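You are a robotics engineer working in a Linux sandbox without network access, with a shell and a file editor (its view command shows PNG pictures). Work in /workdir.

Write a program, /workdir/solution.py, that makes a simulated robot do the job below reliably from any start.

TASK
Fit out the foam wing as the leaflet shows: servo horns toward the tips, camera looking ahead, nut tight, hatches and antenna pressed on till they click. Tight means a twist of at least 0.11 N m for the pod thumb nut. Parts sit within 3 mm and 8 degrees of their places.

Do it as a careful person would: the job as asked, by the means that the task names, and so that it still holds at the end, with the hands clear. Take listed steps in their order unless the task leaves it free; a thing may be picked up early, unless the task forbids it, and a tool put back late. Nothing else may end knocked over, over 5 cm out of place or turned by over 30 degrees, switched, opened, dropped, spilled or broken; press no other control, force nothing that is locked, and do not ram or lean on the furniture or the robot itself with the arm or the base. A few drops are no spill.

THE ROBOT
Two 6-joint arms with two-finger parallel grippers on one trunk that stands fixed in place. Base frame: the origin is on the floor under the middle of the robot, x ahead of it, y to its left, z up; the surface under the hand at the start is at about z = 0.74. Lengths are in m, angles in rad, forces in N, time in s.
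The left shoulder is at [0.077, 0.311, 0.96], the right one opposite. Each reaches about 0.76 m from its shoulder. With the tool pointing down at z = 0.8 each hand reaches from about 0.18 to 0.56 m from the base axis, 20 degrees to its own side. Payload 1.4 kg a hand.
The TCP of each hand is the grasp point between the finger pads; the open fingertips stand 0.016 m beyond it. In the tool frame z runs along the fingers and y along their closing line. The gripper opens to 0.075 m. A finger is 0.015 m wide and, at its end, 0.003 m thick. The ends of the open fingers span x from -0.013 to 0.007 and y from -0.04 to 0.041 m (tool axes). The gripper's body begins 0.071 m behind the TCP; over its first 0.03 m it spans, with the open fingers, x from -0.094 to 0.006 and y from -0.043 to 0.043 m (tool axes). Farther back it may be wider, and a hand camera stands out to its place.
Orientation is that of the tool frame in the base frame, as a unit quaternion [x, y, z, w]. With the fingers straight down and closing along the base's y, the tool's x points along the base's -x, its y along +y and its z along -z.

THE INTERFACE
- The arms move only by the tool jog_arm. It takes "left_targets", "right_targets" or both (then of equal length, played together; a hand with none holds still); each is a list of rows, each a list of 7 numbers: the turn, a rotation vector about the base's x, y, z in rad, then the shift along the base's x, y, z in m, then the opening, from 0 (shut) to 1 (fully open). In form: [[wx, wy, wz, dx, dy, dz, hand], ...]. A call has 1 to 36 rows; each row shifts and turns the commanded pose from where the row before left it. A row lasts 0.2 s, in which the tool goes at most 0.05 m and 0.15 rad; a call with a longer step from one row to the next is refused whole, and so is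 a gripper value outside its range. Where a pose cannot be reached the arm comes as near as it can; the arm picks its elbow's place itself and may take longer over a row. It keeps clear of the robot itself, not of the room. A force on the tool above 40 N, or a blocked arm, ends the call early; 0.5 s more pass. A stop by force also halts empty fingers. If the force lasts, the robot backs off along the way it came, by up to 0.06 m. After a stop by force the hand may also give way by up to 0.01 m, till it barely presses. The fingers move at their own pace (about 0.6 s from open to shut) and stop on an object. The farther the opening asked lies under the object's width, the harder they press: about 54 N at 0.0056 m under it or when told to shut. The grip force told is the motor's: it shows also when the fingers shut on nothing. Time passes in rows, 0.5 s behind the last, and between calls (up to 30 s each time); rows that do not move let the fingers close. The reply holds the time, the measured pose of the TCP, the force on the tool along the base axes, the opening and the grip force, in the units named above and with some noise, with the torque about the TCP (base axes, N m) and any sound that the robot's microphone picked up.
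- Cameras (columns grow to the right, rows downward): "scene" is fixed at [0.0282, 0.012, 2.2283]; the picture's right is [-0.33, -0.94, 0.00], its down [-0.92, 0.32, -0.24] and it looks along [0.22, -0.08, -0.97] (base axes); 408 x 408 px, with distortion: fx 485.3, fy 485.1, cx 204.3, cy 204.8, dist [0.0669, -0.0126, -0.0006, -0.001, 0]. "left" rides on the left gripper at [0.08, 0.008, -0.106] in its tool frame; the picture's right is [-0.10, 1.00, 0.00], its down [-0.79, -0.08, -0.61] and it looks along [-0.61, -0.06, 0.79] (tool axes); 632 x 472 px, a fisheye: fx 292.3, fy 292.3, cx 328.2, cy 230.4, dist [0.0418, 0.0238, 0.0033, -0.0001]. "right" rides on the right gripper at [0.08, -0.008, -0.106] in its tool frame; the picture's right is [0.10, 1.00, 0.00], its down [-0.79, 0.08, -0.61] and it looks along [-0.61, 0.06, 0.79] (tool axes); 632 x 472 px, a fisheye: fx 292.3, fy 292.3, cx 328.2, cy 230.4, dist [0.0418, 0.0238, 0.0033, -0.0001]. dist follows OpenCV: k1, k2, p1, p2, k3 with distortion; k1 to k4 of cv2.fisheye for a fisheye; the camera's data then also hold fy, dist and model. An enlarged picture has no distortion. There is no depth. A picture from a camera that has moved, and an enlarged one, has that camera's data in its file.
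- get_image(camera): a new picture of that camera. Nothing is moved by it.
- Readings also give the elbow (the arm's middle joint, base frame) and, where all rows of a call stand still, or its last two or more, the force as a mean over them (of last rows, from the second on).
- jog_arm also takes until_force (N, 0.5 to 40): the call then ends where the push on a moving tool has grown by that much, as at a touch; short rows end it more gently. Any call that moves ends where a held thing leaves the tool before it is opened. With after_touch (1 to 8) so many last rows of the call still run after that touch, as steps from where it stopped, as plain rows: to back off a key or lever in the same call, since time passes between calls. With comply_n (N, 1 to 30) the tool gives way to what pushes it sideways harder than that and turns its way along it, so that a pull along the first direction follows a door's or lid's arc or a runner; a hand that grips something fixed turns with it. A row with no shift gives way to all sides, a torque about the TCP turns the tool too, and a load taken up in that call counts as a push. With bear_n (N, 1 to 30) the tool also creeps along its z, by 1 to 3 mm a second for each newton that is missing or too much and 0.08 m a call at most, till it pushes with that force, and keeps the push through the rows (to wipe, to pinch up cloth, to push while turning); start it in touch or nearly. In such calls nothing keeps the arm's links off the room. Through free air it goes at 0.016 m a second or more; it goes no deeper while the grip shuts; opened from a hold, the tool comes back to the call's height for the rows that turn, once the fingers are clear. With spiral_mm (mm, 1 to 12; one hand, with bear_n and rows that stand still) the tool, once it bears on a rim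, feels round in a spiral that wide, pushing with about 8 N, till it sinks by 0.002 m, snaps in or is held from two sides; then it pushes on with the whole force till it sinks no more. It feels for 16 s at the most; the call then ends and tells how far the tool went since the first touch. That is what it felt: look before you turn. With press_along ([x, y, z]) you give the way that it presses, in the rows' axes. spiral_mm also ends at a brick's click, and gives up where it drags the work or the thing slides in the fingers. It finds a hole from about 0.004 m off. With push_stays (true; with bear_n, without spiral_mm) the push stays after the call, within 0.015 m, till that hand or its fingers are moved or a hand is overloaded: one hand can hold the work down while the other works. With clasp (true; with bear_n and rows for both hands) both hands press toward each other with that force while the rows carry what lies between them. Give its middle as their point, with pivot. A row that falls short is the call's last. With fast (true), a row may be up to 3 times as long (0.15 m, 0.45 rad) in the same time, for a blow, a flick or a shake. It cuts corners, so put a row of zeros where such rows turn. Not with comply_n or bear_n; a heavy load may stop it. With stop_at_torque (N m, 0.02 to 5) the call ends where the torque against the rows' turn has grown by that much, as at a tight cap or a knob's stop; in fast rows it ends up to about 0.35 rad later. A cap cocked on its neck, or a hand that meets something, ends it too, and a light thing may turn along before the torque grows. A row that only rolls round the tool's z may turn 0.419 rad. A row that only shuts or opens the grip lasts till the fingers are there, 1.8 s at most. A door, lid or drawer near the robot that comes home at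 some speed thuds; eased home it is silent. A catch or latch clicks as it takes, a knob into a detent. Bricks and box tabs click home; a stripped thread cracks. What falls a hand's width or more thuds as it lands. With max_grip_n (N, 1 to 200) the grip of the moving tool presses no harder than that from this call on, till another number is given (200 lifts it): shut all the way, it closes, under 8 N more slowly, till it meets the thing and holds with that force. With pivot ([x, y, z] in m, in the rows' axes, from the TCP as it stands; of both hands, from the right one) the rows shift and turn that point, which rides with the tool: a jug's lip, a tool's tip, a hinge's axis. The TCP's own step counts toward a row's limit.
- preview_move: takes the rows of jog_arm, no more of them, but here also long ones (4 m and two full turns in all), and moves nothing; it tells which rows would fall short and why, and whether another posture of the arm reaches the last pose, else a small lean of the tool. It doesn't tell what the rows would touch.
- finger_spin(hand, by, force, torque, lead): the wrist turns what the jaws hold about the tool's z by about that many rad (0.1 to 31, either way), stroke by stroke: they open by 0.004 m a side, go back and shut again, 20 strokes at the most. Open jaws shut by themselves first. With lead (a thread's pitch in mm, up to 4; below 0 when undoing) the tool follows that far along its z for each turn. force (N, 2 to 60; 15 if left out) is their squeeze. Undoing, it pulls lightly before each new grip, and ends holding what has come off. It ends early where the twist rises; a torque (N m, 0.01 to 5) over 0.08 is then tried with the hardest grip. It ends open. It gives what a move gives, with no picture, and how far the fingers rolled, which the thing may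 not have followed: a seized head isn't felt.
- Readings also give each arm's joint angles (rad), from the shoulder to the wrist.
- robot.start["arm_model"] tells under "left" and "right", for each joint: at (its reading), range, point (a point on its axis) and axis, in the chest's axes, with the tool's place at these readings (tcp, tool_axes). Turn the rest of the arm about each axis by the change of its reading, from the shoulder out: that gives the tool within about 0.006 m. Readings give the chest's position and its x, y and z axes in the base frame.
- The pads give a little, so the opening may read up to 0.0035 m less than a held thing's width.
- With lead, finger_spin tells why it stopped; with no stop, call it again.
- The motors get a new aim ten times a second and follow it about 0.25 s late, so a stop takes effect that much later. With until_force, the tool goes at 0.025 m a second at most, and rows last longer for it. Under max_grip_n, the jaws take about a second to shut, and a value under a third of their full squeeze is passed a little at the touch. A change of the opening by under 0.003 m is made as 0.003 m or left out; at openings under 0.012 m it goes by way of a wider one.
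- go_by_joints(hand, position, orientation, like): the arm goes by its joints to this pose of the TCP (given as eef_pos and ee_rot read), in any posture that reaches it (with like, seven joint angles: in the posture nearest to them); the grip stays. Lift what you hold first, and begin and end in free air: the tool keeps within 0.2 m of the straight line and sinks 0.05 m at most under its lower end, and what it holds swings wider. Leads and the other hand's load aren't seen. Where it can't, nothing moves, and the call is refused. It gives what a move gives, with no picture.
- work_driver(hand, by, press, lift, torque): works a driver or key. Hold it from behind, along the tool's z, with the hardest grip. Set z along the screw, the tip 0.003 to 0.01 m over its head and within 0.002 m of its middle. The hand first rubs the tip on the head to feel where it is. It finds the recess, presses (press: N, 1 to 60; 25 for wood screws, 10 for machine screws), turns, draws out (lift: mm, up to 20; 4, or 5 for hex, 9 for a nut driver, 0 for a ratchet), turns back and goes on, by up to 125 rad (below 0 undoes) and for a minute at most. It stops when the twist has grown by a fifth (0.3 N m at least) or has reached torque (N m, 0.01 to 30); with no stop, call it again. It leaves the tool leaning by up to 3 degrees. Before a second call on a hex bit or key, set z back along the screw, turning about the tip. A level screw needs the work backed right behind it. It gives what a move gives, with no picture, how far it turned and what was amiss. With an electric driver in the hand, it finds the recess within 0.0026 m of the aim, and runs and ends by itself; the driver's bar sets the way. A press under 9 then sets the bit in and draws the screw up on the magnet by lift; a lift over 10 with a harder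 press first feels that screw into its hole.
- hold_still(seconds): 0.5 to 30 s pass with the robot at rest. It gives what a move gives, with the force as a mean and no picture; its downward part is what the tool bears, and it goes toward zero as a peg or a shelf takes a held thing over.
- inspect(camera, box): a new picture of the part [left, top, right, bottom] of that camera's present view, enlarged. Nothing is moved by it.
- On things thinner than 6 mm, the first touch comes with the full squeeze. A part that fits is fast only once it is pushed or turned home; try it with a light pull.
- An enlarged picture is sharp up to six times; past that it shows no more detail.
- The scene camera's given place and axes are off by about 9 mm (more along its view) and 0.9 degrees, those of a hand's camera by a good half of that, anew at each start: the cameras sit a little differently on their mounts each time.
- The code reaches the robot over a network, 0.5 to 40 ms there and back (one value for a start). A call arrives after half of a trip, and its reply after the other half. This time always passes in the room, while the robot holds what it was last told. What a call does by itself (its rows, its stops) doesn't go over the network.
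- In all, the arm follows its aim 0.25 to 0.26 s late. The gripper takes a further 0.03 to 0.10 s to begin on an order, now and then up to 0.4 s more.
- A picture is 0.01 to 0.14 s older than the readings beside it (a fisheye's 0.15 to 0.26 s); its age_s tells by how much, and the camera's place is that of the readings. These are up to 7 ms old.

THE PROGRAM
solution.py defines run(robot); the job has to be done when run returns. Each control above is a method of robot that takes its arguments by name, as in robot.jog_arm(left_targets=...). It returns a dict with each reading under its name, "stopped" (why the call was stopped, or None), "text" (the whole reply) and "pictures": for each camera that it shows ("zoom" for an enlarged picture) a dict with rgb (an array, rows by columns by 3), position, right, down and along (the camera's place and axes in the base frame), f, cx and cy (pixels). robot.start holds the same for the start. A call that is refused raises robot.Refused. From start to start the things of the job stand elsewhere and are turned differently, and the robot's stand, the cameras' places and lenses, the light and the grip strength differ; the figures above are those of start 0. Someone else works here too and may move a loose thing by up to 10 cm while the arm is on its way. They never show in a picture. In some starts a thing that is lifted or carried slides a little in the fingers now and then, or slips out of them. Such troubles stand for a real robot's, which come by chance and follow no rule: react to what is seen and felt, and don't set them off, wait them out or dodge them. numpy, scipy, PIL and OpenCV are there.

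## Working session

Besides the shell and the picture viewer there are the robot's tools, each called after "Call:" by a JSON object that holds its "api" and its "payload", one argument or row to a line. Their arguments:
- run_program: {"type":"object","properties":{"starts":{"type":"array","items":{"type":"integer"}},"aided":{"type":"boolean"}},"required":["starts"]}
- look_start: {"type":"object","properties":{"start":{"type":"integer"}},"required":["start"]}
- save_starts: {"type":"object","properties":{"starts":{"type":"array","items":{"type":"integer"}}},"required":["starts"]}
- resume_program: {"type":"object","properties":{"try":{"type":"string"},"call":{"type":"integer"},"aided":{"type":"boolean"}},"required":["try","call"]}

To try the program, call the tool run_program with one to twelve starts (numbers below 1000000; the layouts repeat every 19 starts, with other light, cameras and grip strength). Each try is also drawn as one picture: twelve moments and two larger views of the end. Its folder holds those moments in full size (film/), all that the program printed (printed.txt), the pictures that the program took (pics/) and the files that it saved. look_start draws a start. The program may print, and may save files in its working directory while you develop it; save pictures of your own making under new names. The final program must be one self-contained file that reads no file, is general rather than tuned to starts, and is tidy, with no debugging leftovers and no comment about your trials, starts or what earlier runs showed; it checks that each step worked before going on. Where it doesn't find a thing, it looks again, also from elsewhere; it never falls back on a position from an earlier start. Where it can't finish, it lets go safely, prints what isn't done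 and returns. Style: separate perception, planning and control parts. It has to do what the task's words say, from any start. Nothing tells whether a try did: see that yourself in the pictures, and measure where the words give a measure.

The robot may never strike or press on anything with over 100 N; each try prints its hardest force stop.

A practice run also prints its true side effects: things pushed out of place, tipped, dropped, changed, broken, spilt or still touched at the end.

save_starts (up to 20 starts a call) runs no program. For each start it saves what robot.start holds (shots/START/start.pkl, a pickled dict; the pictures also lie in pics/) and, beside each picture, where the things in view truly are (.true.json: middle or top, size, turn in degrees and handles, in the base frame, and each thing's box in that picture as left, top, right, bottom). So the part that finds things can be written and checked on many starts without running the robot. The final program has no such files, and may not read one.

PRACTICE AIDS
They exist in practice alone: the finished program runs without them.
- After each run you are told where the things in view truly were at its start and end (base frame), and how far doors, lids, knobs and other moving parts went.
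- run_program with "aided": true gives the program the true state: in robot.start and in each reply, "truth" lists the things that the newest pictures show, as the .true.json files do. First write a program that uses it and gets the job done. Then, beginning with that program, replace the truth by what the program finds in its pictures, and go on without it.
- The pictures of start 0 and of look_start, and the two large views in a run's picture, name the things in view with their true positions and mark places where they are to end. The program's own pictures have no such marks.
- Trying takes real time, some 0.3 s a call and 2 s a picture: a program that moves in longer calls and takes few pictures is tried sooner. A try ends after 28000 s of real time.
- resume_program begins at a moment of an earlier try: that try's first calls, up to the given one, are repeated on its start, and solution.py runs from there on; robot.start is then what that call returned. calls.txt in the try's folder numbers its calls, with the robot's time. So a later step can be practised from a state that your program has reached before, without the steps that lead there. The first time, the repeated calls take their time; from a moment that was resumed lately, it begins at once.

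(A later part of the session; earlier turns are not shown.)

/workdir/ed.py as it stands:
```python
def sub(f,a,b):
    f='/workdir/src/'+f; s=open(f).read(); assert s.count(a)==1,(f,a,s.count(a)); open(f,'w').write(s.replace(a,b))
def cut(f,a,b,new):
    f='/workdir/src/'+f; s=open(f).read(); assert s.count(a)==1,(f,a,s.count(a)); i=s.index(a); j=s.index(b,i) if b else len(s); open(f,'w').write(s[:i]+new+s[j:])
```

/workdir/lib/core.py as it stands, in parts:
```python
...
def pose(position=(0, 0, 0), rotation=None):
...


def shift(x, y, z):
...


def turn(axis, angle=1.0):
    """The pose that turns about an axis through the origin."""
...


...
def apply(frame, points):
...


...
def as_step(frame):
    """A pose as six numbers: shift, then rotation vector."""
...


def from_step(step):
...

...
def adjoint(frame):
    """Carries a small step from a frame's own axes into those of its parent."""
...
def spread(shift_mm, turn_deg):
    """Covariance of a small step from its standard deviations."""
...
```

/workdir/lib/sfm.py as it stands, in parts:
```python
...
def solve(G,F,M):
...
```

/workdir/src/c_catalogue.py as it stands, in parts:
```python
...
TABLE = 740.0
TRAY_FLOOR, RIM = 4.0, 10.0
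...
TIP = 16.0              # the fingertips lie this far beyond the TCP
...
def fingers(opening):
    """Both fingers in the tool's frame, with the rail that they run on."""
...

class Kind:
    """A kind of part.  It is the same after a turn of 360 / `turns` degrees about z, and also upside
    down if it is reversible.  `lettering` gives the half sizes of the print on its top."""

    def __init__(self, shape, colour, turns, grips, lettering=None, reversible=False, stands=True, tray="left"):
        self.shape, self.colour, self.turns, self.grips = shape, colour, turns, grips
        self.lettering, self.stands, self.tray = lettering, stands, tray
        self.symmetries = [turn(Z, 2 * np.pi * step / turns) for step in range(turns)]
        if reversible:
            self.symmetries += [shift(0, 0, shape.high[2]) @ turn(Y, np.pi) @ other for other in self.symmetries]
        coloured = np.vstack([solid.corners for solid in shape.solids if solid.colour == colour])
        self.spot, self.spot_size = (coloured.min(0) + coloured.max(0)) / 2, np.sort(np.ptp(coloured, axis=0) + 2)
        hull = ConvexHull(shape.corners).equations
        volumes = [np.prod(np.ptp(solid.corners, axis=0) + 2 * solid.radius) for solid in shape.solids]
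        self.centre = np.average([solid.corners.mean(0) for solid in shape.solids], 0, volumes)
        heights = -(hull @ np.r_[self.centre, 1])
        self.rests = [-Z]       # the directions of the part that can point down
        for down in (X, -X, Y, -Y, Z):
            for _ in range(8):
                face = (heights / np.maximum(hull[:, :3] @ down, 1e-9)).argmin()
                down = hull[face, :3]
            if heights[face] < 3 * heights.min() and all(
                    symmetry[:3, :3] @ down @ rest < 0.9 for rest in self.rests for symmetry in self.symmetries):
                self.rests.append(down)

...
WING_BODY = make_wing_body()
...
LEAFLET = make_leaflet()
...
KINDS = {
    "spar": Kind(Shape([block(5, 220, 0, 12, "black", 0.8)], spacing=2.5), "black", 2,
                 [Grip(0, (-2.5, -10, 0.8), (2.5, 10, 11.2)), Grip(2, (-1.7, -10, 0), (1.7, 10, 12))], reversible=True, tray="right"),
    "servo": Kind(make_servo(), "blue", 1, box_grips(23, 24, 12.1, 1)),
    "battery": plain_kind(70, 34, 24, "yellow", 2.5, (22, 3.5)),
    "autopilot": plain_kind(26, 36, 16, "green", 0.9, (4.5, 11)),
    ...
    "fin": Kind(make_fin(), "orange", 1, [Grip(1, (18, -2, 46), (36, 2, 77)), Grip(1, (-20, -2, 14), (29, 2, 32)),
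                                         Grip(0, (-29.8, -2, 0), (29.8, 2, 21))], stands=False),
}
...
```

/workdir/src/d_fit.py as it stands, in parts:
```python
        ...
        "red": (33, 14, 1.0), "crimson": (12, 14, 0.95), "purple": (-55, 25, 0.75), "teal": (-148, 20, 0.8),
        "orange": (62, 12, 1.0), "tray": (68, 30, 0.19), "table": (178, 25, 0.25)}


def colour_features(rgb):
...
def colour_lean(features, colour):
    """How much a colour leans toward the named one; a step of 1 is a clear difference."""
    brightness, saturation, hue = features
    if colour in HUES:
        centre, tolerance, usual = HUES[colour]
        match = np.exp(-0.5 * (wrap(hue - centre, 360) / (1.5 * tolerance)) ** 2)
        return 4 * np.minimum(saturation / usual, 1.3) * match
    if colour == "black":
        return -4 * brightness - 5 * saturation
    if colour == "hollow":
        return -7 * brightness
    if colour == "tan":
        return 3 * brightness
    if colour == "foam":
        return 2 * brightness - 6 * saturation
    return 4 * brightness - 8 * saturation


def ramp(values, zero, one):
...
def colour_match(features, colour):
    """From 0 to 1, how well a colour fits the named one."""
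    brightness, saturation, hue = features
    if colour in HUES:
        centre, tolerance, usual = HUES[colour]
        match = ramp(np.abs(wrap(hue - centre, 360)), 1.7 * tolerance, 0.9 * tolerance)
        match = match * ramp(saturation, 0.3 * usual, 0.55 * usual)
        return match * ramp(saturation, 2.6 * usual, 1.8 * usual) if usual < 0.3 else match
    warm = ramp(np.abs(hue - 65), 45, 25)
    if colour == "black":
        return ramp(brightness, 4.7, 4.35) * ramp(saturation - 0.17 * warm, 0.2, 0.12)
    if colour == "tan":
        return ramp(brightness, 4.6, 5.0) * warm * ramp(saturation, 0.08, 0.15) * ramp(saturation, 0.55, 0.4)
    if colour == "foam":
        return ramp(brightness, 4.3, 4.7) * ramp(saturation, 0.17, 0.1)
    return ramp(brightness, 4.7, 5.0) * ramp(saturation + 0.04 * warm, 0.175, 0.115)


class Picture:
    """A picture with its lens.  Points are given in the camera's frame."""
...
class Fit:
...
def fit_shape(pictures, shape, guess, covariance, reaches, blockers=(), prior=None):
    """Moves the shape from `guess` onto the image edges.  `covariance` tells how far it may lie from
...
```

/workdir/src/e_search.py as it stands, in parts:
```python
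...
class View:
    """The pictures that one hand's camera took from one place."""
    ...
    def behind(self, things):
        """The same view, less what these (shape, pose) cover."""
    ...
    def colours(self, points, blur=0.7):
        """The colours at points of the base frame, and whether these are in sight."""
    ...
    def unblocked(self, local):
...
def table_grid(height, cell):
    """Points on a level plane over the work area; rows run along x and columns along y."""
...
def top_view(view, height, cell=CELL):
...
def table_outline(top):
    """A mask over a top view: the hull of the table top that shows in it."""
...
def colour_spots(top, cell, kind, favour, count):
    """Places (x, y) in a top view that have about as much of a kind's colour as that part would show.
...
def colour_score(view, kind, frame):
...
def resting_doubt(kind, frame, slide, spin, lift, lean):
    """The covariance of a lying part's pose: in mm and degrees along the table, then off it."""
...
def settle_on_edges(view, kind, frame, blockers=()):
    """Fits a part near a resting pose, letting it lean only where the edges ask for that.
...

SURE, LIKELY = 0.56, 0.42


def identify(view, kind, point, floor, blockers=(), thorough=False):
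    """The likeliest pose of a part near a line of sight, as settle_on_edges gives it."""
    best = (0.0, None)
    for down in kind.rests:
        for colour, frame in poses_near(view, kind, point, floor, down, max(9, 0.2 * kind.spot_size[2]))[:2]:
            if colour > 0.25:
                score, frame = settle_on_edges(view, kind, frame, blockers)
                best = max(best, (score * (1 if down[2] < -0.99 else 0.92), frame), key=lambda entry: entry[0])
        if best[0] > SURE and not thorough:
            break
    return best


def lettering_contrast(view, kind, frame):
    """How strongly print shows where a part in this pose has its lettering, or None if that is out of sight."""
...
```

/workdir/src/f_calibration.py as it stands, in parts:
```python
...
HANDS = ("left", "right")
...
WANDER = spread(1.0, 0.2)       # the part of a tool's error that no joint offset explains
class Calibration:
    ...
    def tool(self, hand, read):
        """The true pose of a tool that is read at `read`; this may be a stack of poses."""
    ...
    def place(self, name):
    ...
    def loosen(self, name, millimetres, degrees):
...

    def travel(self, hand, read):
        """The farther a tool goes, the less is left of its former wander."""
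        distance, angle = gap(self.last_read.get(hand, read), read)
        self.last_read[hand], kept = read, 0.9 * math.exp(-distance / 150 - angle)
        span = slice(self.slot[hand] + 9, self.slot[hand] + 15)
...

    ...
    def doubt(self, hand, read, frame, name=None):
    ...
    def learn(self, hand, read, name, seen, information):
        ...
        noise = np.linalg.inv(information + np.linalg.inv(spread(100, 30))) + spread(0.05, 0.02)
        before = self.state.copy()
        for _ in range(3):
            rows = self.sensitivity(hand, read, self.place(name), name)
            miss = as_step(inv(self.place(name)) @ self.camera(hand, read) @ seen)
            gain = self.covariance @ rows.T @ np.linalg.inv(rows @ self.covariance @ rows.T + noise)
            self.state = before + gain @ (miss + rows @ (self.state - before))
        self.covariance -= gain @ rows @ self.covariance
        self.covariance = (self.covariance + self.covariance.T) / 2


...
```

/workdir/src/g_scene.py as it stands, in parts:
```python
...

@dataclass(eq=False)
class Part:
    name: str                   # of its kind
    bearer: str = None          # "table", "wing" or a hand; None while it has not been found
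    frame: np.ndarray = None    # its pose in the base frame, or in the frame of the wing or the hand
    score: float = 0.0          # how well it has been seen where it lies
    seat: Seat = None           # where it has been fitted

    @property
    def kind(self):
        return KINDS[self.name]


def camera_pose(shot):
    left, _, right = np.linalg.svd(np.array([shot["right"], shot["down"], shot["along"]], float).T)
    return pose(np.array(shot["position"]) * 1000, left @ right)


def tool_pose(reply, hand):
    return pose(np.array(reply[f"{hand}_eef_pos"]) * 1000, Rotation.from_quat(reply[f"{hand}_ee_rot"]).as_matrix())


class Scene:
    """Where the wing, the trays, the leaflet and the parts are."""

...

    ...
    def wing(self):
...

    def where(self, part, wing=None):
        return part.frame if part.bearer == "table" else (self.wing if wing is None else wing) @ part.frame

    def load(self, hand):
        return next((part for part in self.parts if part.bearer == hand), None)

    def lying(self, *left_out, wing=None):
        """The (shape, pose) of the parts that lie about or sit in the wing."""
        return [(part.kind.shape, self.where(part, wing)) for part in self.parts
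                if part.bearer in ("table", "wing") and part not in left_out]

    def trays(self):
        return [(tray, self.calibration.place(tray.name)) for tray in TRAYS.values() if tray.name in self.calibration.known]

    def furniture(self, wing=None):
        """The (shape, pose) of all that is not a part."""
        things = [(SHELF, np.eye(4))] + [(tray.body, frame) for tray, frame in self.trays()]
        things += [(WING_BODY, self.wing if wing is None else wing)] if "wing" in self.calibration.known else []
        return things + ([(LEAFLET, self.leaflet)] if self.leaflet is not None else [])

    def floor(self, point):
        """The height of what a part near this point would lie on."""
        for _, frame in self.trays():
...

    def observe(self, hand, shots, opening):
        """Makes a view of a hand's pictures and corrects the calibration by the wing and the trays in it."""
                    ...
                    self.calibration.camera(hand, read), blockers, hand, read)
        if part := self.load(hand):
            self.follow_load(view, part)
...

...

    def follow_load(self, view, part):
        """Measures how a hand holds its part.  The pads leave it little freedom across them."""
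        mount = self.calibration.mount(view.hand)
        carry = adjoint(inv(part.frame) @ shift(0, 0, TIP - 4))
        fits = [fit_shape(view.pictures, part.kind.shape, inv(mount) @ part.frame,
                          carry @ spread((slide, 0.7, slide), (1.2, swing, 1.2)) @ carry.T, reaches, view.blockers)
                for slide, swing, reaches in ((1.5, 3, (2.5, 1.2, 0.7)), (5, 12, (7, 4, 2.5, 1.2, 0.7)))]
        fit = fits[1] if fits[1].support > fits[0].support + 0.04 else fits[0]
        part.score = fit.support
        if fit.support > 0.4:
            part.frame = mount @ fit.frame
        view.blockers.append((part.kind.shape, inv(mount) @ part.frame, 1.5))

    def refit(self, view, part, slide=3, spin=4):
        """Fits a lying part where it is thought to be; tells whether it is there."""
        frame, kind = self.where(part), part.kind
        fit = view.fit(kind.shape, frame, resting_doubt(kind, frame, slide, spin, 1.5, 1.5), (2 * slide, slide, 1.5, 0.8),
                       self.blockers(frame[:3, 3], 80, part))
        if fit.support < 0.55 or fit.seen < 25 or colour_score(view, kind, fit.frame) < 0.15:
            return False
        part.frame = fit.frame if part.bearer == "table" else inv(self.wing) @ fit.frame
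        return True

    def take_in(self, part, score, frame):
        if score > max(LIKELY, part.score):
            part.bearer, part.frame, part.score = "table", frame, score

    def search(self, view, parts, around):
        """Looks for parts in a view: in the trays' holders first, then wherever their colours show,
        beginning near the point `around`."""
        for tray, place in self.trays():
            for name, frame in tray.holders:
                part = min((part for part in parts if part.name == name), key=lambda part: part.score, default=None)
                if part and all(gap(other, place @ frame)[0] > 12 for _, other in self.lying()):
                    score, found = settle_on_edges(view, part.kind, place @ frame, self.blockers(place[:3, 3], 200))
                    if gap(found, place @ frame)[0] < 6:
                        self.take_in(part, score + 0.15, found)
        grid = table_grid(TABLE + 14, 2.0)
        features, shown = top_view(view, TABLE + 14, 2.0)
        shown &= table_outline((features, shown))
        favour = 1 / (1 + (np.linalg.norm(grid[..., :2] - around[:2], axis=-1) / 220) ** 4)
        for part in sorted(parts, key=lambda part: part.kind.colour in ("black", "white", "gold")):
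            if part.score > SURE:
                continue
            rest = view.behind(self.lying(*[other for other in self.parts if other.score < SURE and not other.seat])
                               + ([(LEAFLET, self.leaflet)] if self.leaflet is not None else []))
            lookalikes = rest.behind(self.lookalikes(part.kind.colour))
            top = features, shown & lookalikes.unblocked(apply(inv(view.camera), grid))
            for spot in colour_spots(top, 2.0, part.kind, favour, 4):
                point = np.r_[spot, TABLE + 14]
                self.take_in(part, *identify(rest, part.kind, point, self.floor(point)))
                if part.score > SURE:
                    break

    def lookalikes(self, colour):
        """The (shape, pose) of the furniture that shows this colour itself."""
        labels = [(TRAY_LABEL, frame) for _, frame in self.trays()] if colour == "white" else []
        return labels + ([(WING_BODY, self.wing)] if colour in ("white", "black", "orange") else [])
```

```bash
cd /workdir; source env.sh; python3 - <<'EOF'
from ed import *
# ---------- catalogue
cut('c_catalogue.py','class Kind:','        coloured = np.vstack','''class Kind:
    """A kind of part.  It is the same after a turn of 360 / `turns` degrees about z, and also upside
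    down if it is reversible.  `lettering` gives the half sizes of the print on its top.  A thin part
    shows only its edge to the camera of the hand that holds it."""

    def __init__(self, shape, colour, turns, grips, lettering=None, reversible=False, thin=False, tray="left"):
        self.shape, self.colour, self.turns, self.grips = shape, colour, turns, grips
        self.lettering, self.thin, self.tray = lettering, thin, tray
        self.symmetries = [turn(Z, 2 * np.pi * step / turns) for step in range(turns)]
        if reversible:
            self.symmetries += [shift(0, 0, shape.high[2]) @ turn(Y, np.pi) @ other for other in self.symmetries]
        square = abs(2 * shape.high[0] - shape.high[2]) < 2
        self.lookalikes = [shift(*shape.middle) @ turn(Y, angle * DEG) @ shift(*-shape.middle)
                           for angle in range(0, 360 if lettering else 1, 90 if square else 180)]
''')
sub('c_catalogue.py','reversible=True, tray="right"),\n    "servo"','reversible=True, thin=True, tray="right"),\n    "servo"')
sub('c_catalogue.py','stands=False','thin=True')
# ---------- colours
sub('d_fit.py','''        return 4 * np.minimum(saturation / usual, 1.3) * match
''','''        glare = 8 * np.maximum(brightness - GLARE, -0.15) if colour == "yellow" else 0
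        return 4 * np.minimum(saturation / usual, 1.3) * match + glare
''')
sub('d_fit.py','''        match = match * ramp(saturation, 0.3 * usual, 0.55 * usual)
''','''        bleached = 0.75 * ramp(brightness, GLARE, GLARE + 0.08) * ramp(np.abs(hue - 88), 16, 10) if colour == "yellow" else 0
        match = match * ramp(saturation / (1 - bleached), 0.3 * usual, 0.55 * usual)
''')
sub('d_fit.py','''"table": (178, 25, 0.25)}
''','''"table": (178, 25, 0.25)}
GLARE = 5.3     # above this log brightness, yellow bleaches
''')
# ---------- calibration
sub('f_calibration.py','''    def travel(self, hand, read):''','''    def shake(self, hand):
        """A tool that presses on something bends away by more than its motors read."""
        span = slice(self.slot[hand] + 9, self.slot[hand] + 15)
        self.covariance[span, span] += 4 * WANDER

    def travel(self, hand, read):''')
sub('f_calibration.py','''        before = self.state.copy()
        for _ in range(3):''','''        miss = as_step(inv(self.place(name)) @ self.camera(hand, read) @ seen)
        if miss @ np.linalg.solve(self.doubt(hand, read, self.place(name), name) + noise, miss) > 22:
            self.loosen(name, 8, 2)
            self.shake(hand)
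        before = self.state.copy()
        for _ in range(3):''')
# ---------- search
sub('e_search.py','(score * (1 if down[2] < -0.99 else 0.92), frame)','(score * (1 if down[2] < -0.99 else 0.88), frame)')
# ---------- scene
cut('g_scene.py','@dataclass(eq=False)','def camera_pose','''@dataclass(eq=False)
class Part:
    name: str                   # of its kind
    bearer: str = None          # a hand, or the wing or tray that it lies on or near; None while it is not found
    frame: np.ndarray = None    # its pose in the bearer's frame
    score: float = 0.0          # how well it has been seen where it is
    seat: Seat = None           # where it has been put in
    lost_at: np.ndarray = None  # where it was last known to be
    blank: list = field(default_factory=list)       # the directions of its faces that showed no lettering
    oriented: bool = False      # whether it is known which face has the lettering

    @property
    def kind(self):
        return KINDS[self.name]

    @property
    def lies(self):
        return self.bearer is not None and self.bearer not in HANDS


''')
cut('g_scene.py','    def where(self, part','    def trays(self)','''    def where(self, part, wing=None):
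        """The pose of a lying part, with the wing where it is or in the given pose."""
        return (wing if wing is not None and part.bearer == "wing" else self.calibration.place(part.bearer)) @ part.frame

    def lay(self, part, frame):
        """Notes that a part lies in this pose."""
        middle = apply(frame, part.kind.shape.middle)
        on_wing = self.floor(middle) > TABLE + TRAY_FLOOR or not self.trays()
        part.bearer = "wing" if on_wing else min(self.trays(), key=lambda pair: gap(pair[1], frame)[0])[0].name
        part.frame = inv(self.calibration.place(part.bearer)) @ frame

    def lose(self, part, point):
        part.bearer, part.seat, part.score, part.lost_at = None, None, 0.0, point

    def load(self, hand):
        return next((part for part in self.parts if part.bearer == hand), None)

    def lying(self, *left_out, wing=None):
        """The (shape, pose) of the parts that lie about or sit in the wing."""
        return [(part.kind.shape, self.where(part, wing)) for part in self.parts if part.lies and part not in left_out]

''')
cut('g_scene.py','    def observe(self','        if part := self.load(hand)','''    def observe(self, hand, shots, opening, others):
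        """Makes a view of a hand's pictures and corrects the calibration by the wing and the trays in it.
        `others` are the (shape, pose) of the other arm."""
        read = camera_pose(shots[-1]) @ inv(self.nominal_mounts[hand])
        self.calibration.travel(hand, read)
        camera = self.calibration.camera(hand, read)
        blockers = [(fingers(round(opening)), inv(self.calibration.mounts[hand]), 1)]
        blockers += [(shape, inv(camera) @ frame, 3) for shape, frame in others if (inv(camera) @ frame)[2, 3] > 60]
        view = View([Picture(shot, self.balance.get(hand, (1, 1, 1))) for shot in shots], camera, blockers, hand, read)
''')
cut('g_scene.py','    def follow_load(self','    def search(self','''    def follow_load(self, view, part):
        """Measures how a hand holds its part."""
        mount = self.calibration.mount(view.hand)

        def fit_from(slip, slide, swing, reaches):
            guess = slipped(part.frame, slip)
            return fit_shape(view.pictures, part.kind.shape, inv(mount) @ guess, held_doubt(guess, slide, swing), reaches, view.blockers)

        fit = fit_from(np.zeros(6), *((0.2, 0.2) if part.kind.thin else (1.5, 3)), (2.5, 1.2, 0.7))
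        if fit.support < part.score - 0.08 and not part.kind.thin:
            other = max((fit_from(slip, 3, 8, (4, 2.5, 1.2, 0.7)) for slip in SLIPS), key=lambda fit: fit.support)
            fit = other if other.support > fit.support + 0.05 else fit
        part.score = fit.support
        if fit.support > 0.4:
            part.frame = mount @ fit.frame
        view.blockers.append((part.kind.shape, inv(mount) @ part.frame, 1.5))

    def watch_load(self, view, part, tool):
        """Measures from the side how far a thin part in the other hand has slipped; tells whether it showed."""
        view = View(view.pictures, view.camera, [entry for entry in view.blockers if entry[0] is not part.kind.shape])
        blockers = self.blockers(tool[:3, 3], 120) + [(WING_BODY, self.wing, -1)]
        best = Fit(None, None)
        for slip in SLIPS:
            guess = slipped(part.frame, slip)
            fit = view.fit(part.kind.shape, tool @ guess, held_doubt(guess, 3, 6), (5, 3, 1.5, 0.8), blockers)
            best = fit if fit.support > best.support + 0.03 else best
            if best.support > 0.75:
                break
        if best.support < 0.5:
            return False
        part.frame = slipped(part.frame, as_step(inv(PADS) @ inv(tool) @ best.frame @ inv(part.frame) @ PADS) * IN_PLANE)
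        return True

    def locate(self, view, part, slack=16):
        """Finds a lying part anew near where it is thought to be; tells whether it is there."""
        kind, before = part.kind, self.where(part)
        point = apply(before, kind.spot)
        rest = view.behind(self.lying(part, *[other for other in self.parts if not other.seat]))
        score, frame = settle_on_edges(rest, kind, before)
        if score < max(CERTAIN, part.score - 0.03) or not part.oriented:
            other = identify(rest, kind, point, self.floor(point), slack, thorough=True)
            score, frame = other if other[0] > score + 0.02 else (score, frame)
        if score < LIKELY:
            return False
        self.take_in(part, score, frame)
        self.read_lettering(view, part)
        return True

    def review(self, view, part):
        """Corrects the poses of the loose parts around a part."""
        for other in self.parts:
            if other.lies and other is not part and not other.seat and gap(self.where(other), self.where(part))[0] < 130:
                frame, seen = self.where(other), view.behind(self.lying(other))
                if seen.colours(apply(frame, other.kind.shape.corners)[None])[1].mean() > 0.7:
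                    score, frame = settle_on_edges(seen, other.kind, frame)
                    if score > SURE:
                        self.lay(other, frame)

    def take_in(self, part, score, frame):
        """Notes a part's pose.  Of the poses that look alike, it keeps the one that it has had, if any."""
        kind = part.kind
        alike = [frame @ a @ b for a in kind.lookalikes for b in kind.symmetries] if part.lies else []
        same = [other for other in alike if max(gap(other, self.where(part)) * np.array([1, 60])) < 15]
        if same:
            frame = min(same, key=lambda other: gap(other, self.where(part))[1])
        else:
            part.blank, part.oriented = [], False
        part.score = score
        self.lay(part, frame)

    def read_lettering(self, view, part):
        """Tells from a close view which of the poses that look alike is the true one, as far as it shows."""
        if part.oriented or not part.kind.lettering:
            part.oriented = True
            return
        frames = [self.where(part) @ other for other in part.kind.lookalikes]
        view = view.behind(self.lying(part))
        contrasts = [lettering_contrast(view, part.kind, frame) for frame in frames]
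        part.blank += [frame[:3, 2] for frame, contrast in zip(frames, contrasts) if contrast is not None and contrast < PRINT]
        printed = [frame for frame, contrast in zip(frames, contrasts) if contrast is not None and contrast >= PRINT]
        left = printed or [frame for frame in frames if all(frame[:3, 2] @ other < 0.8 for other in part.blank)] or frames[:1]
        self.lay(part, max(left, key=lambda frame: frame[2, 2]))
        part.oriented = len(left) == 1

    def check_seat(self, view, part):
        """Measures how a part lies at its seat.  Gives its height over the seat and its lean, or None."""
        kind, seat = part.kind, part.seat
        home = self.wing @ seat.frame @ nearest_symmetry(kind, seat.frame, part.frame)
        blockers, best = self.blockers(home[:3, 3], 80, part), Fit(None, None)
        for guess in askew(kind, seat, home):
            buried = (WING_BODY, self.wing, -1.0)
            fit = view.fit(kind.shape, guess, resting_doubt(kind, guess, 1.5, 1.5, 2, 4), (2.5, 1.5, 0.8), blockers + [buried])
            best = fit if fit.support > best.support + 0.04 and fit.seen > 20 else best
            if best.support > 0.85:
                break
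        if best.support < 0.5 or colour_score(view, kind, best.frame) < 0.1:
            return None
        part.frame, part.score = inv(self.wing) @ best.frame, best.support
        return apply(best.frame, kind.shape.middle)[2] - apply(home, kind.shape.middle)[2], math.acos(min(best.frame[:3, 2] @ home[:3, 2], 1))

''')
cut('g_scene.py','        for tray, place in self.trays():\n            for name, frame in tray.holders','    def lookalikes','''        for tray, place in self.trays():
            for name, frame in tray.holders:
                part = min((part for part in parts if part.name == name), key=lambda part: part.score, default=None)
                if part and all(gap(other, place @ frame)[0] > 12 for _, other in self.lying()):
                    score, found = settle_on_edges(view, part.kind, place @ frame, self.blockers(place[:3, 3], 200))
                    if gap(found, place @ frame)[0] < 6 and score + 0.15 > max(LIKELY, part.score):
                        self.take_in(part, score + 0.15, found)
        grid = table_grid(TABLE + 14, 2.0)
        features, shown = top_view(view, TABLE + 14, 2.0)
        shown &= table_outline((features, shown))
        favour = 1 / (1 + (np.linalg.norm(grid[..., :2] - around[:2], axis=-1) / 220) ** 4)
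        for part in sorted(parts, key=lambda part: part.kind.colour in ("black", "white", "gold")):
            if part.score > SURE:
                continue
            rest = view.behind(self.lying(part, *[other for other in self.parts if other.score < SURE and not other.seat])
                               + ([(LEAFLET, self.leaflet)] if self.leaflet is not None else []))
            lookalikes = rest.behind(self.lookalikes(part.kind.colour))
            top = features, shown & lookalikes.unblocked(apply(inv(view.camera), grid))
            for spot in colour_spots(top, 2.0, part.kind, favour, 4):
                point = np.r_[spot, TABLE + 14]
                score, frame = identify(rest, part.kind, point, self.floor(point), max(9, 0.2 * part.kind.spot_size[2]))
                if score > max(LIKELY, part.score):
                    self.take_in(part, score, frame)
                if part.score > SURE:
                    break

''')
sub('g_scene.py','class Scene:\n','''PADS = shift(0, 0, TIP - 4)                     # where the fingers pinch a part
IN_PLANE = np.array([1, 0, 1, 0, 1, 0])         # the ways in which a part can slip between them
SLIPS = [np.array([x, 0, z, 0, angle * DEG, 0]) for x, z in ((0, 0), (0, 5), (-5, 0), (5, 0))
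         for angle in (0, -12, 12, -25, 25, -40, 40)]


def slipped(frame, slip):
    return PADS @ from_step(slip) @ inv(PADS) @ frame


def held_doubt(frame, slide, swing):
    """The covariance of a held part's pose, to which the pads leave little freedom across them."""
    carry = adjoint(inv(frame) @ PADS)
    return carry @ spread((slide, 0.7, slide), (1.2, swing, 1.2)) @ carry.T


def nearest_symmetry(kind, frame, other):
    """The turn of a part in one pose that brings it nearest to another pose."""
    return min(kind.symmetries, key=lambda symmetry: gap(frame @ symmetry, other)[1])


def askew(kind, seat, home):
    """A part's pose in its seat, and those in which it is stuck on the way there."""
    low, high = kind.shape.low, kind.shape.high
    yield home
    yield shift(0, 0, seat.rim / 2) @ home
    yield shift(0, 0, seat.rim) @ home
    for foot, axis in (((low[0], 0, 0), -Y), ((high[0], 0, 0), Y), ((0, low[1], 0), X), ((0, high[1], 0), -X)):
        for share in (1, 0.5):
            angle = min(share * seat.rim / np.abs(np.cross(axis, Z) @ (high - low)), 0.5)
            yield home @ shift(*foot) @ turn(axis, angle) @ shift(*-np.array(foot))


class Scene:
''')
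sub('e_search.py','SURE, LIKELY = 0.56, 0.42','CERTAIN, SURE, LIKELY = 0.66, 0.56, 0.42      # scores of a part that has been seen\nPRINT = 0.12                                    # the least contrast of lettering')
sub('e_search.py','def identify(view, kind, point, floor, blockers=(), thorough=False):','def identify(view, kind, point, floor, slack, thorough=False):')
sub('e_search.py','down, max(9, 0.2 * kind.spot_size[2]))[:2]','down, slack)[:2]')
sub('e_search.py','settle_on_edges(view, kind, frame, blockers)\n                best','settle_on_edges(view, kind, frame)\n                best')
sub('e_search.py','if best[0] > SURE and not thorough:','if best[0] > (0.85 if thorough else SURE):')
EOF
```

```text
(no output)
```

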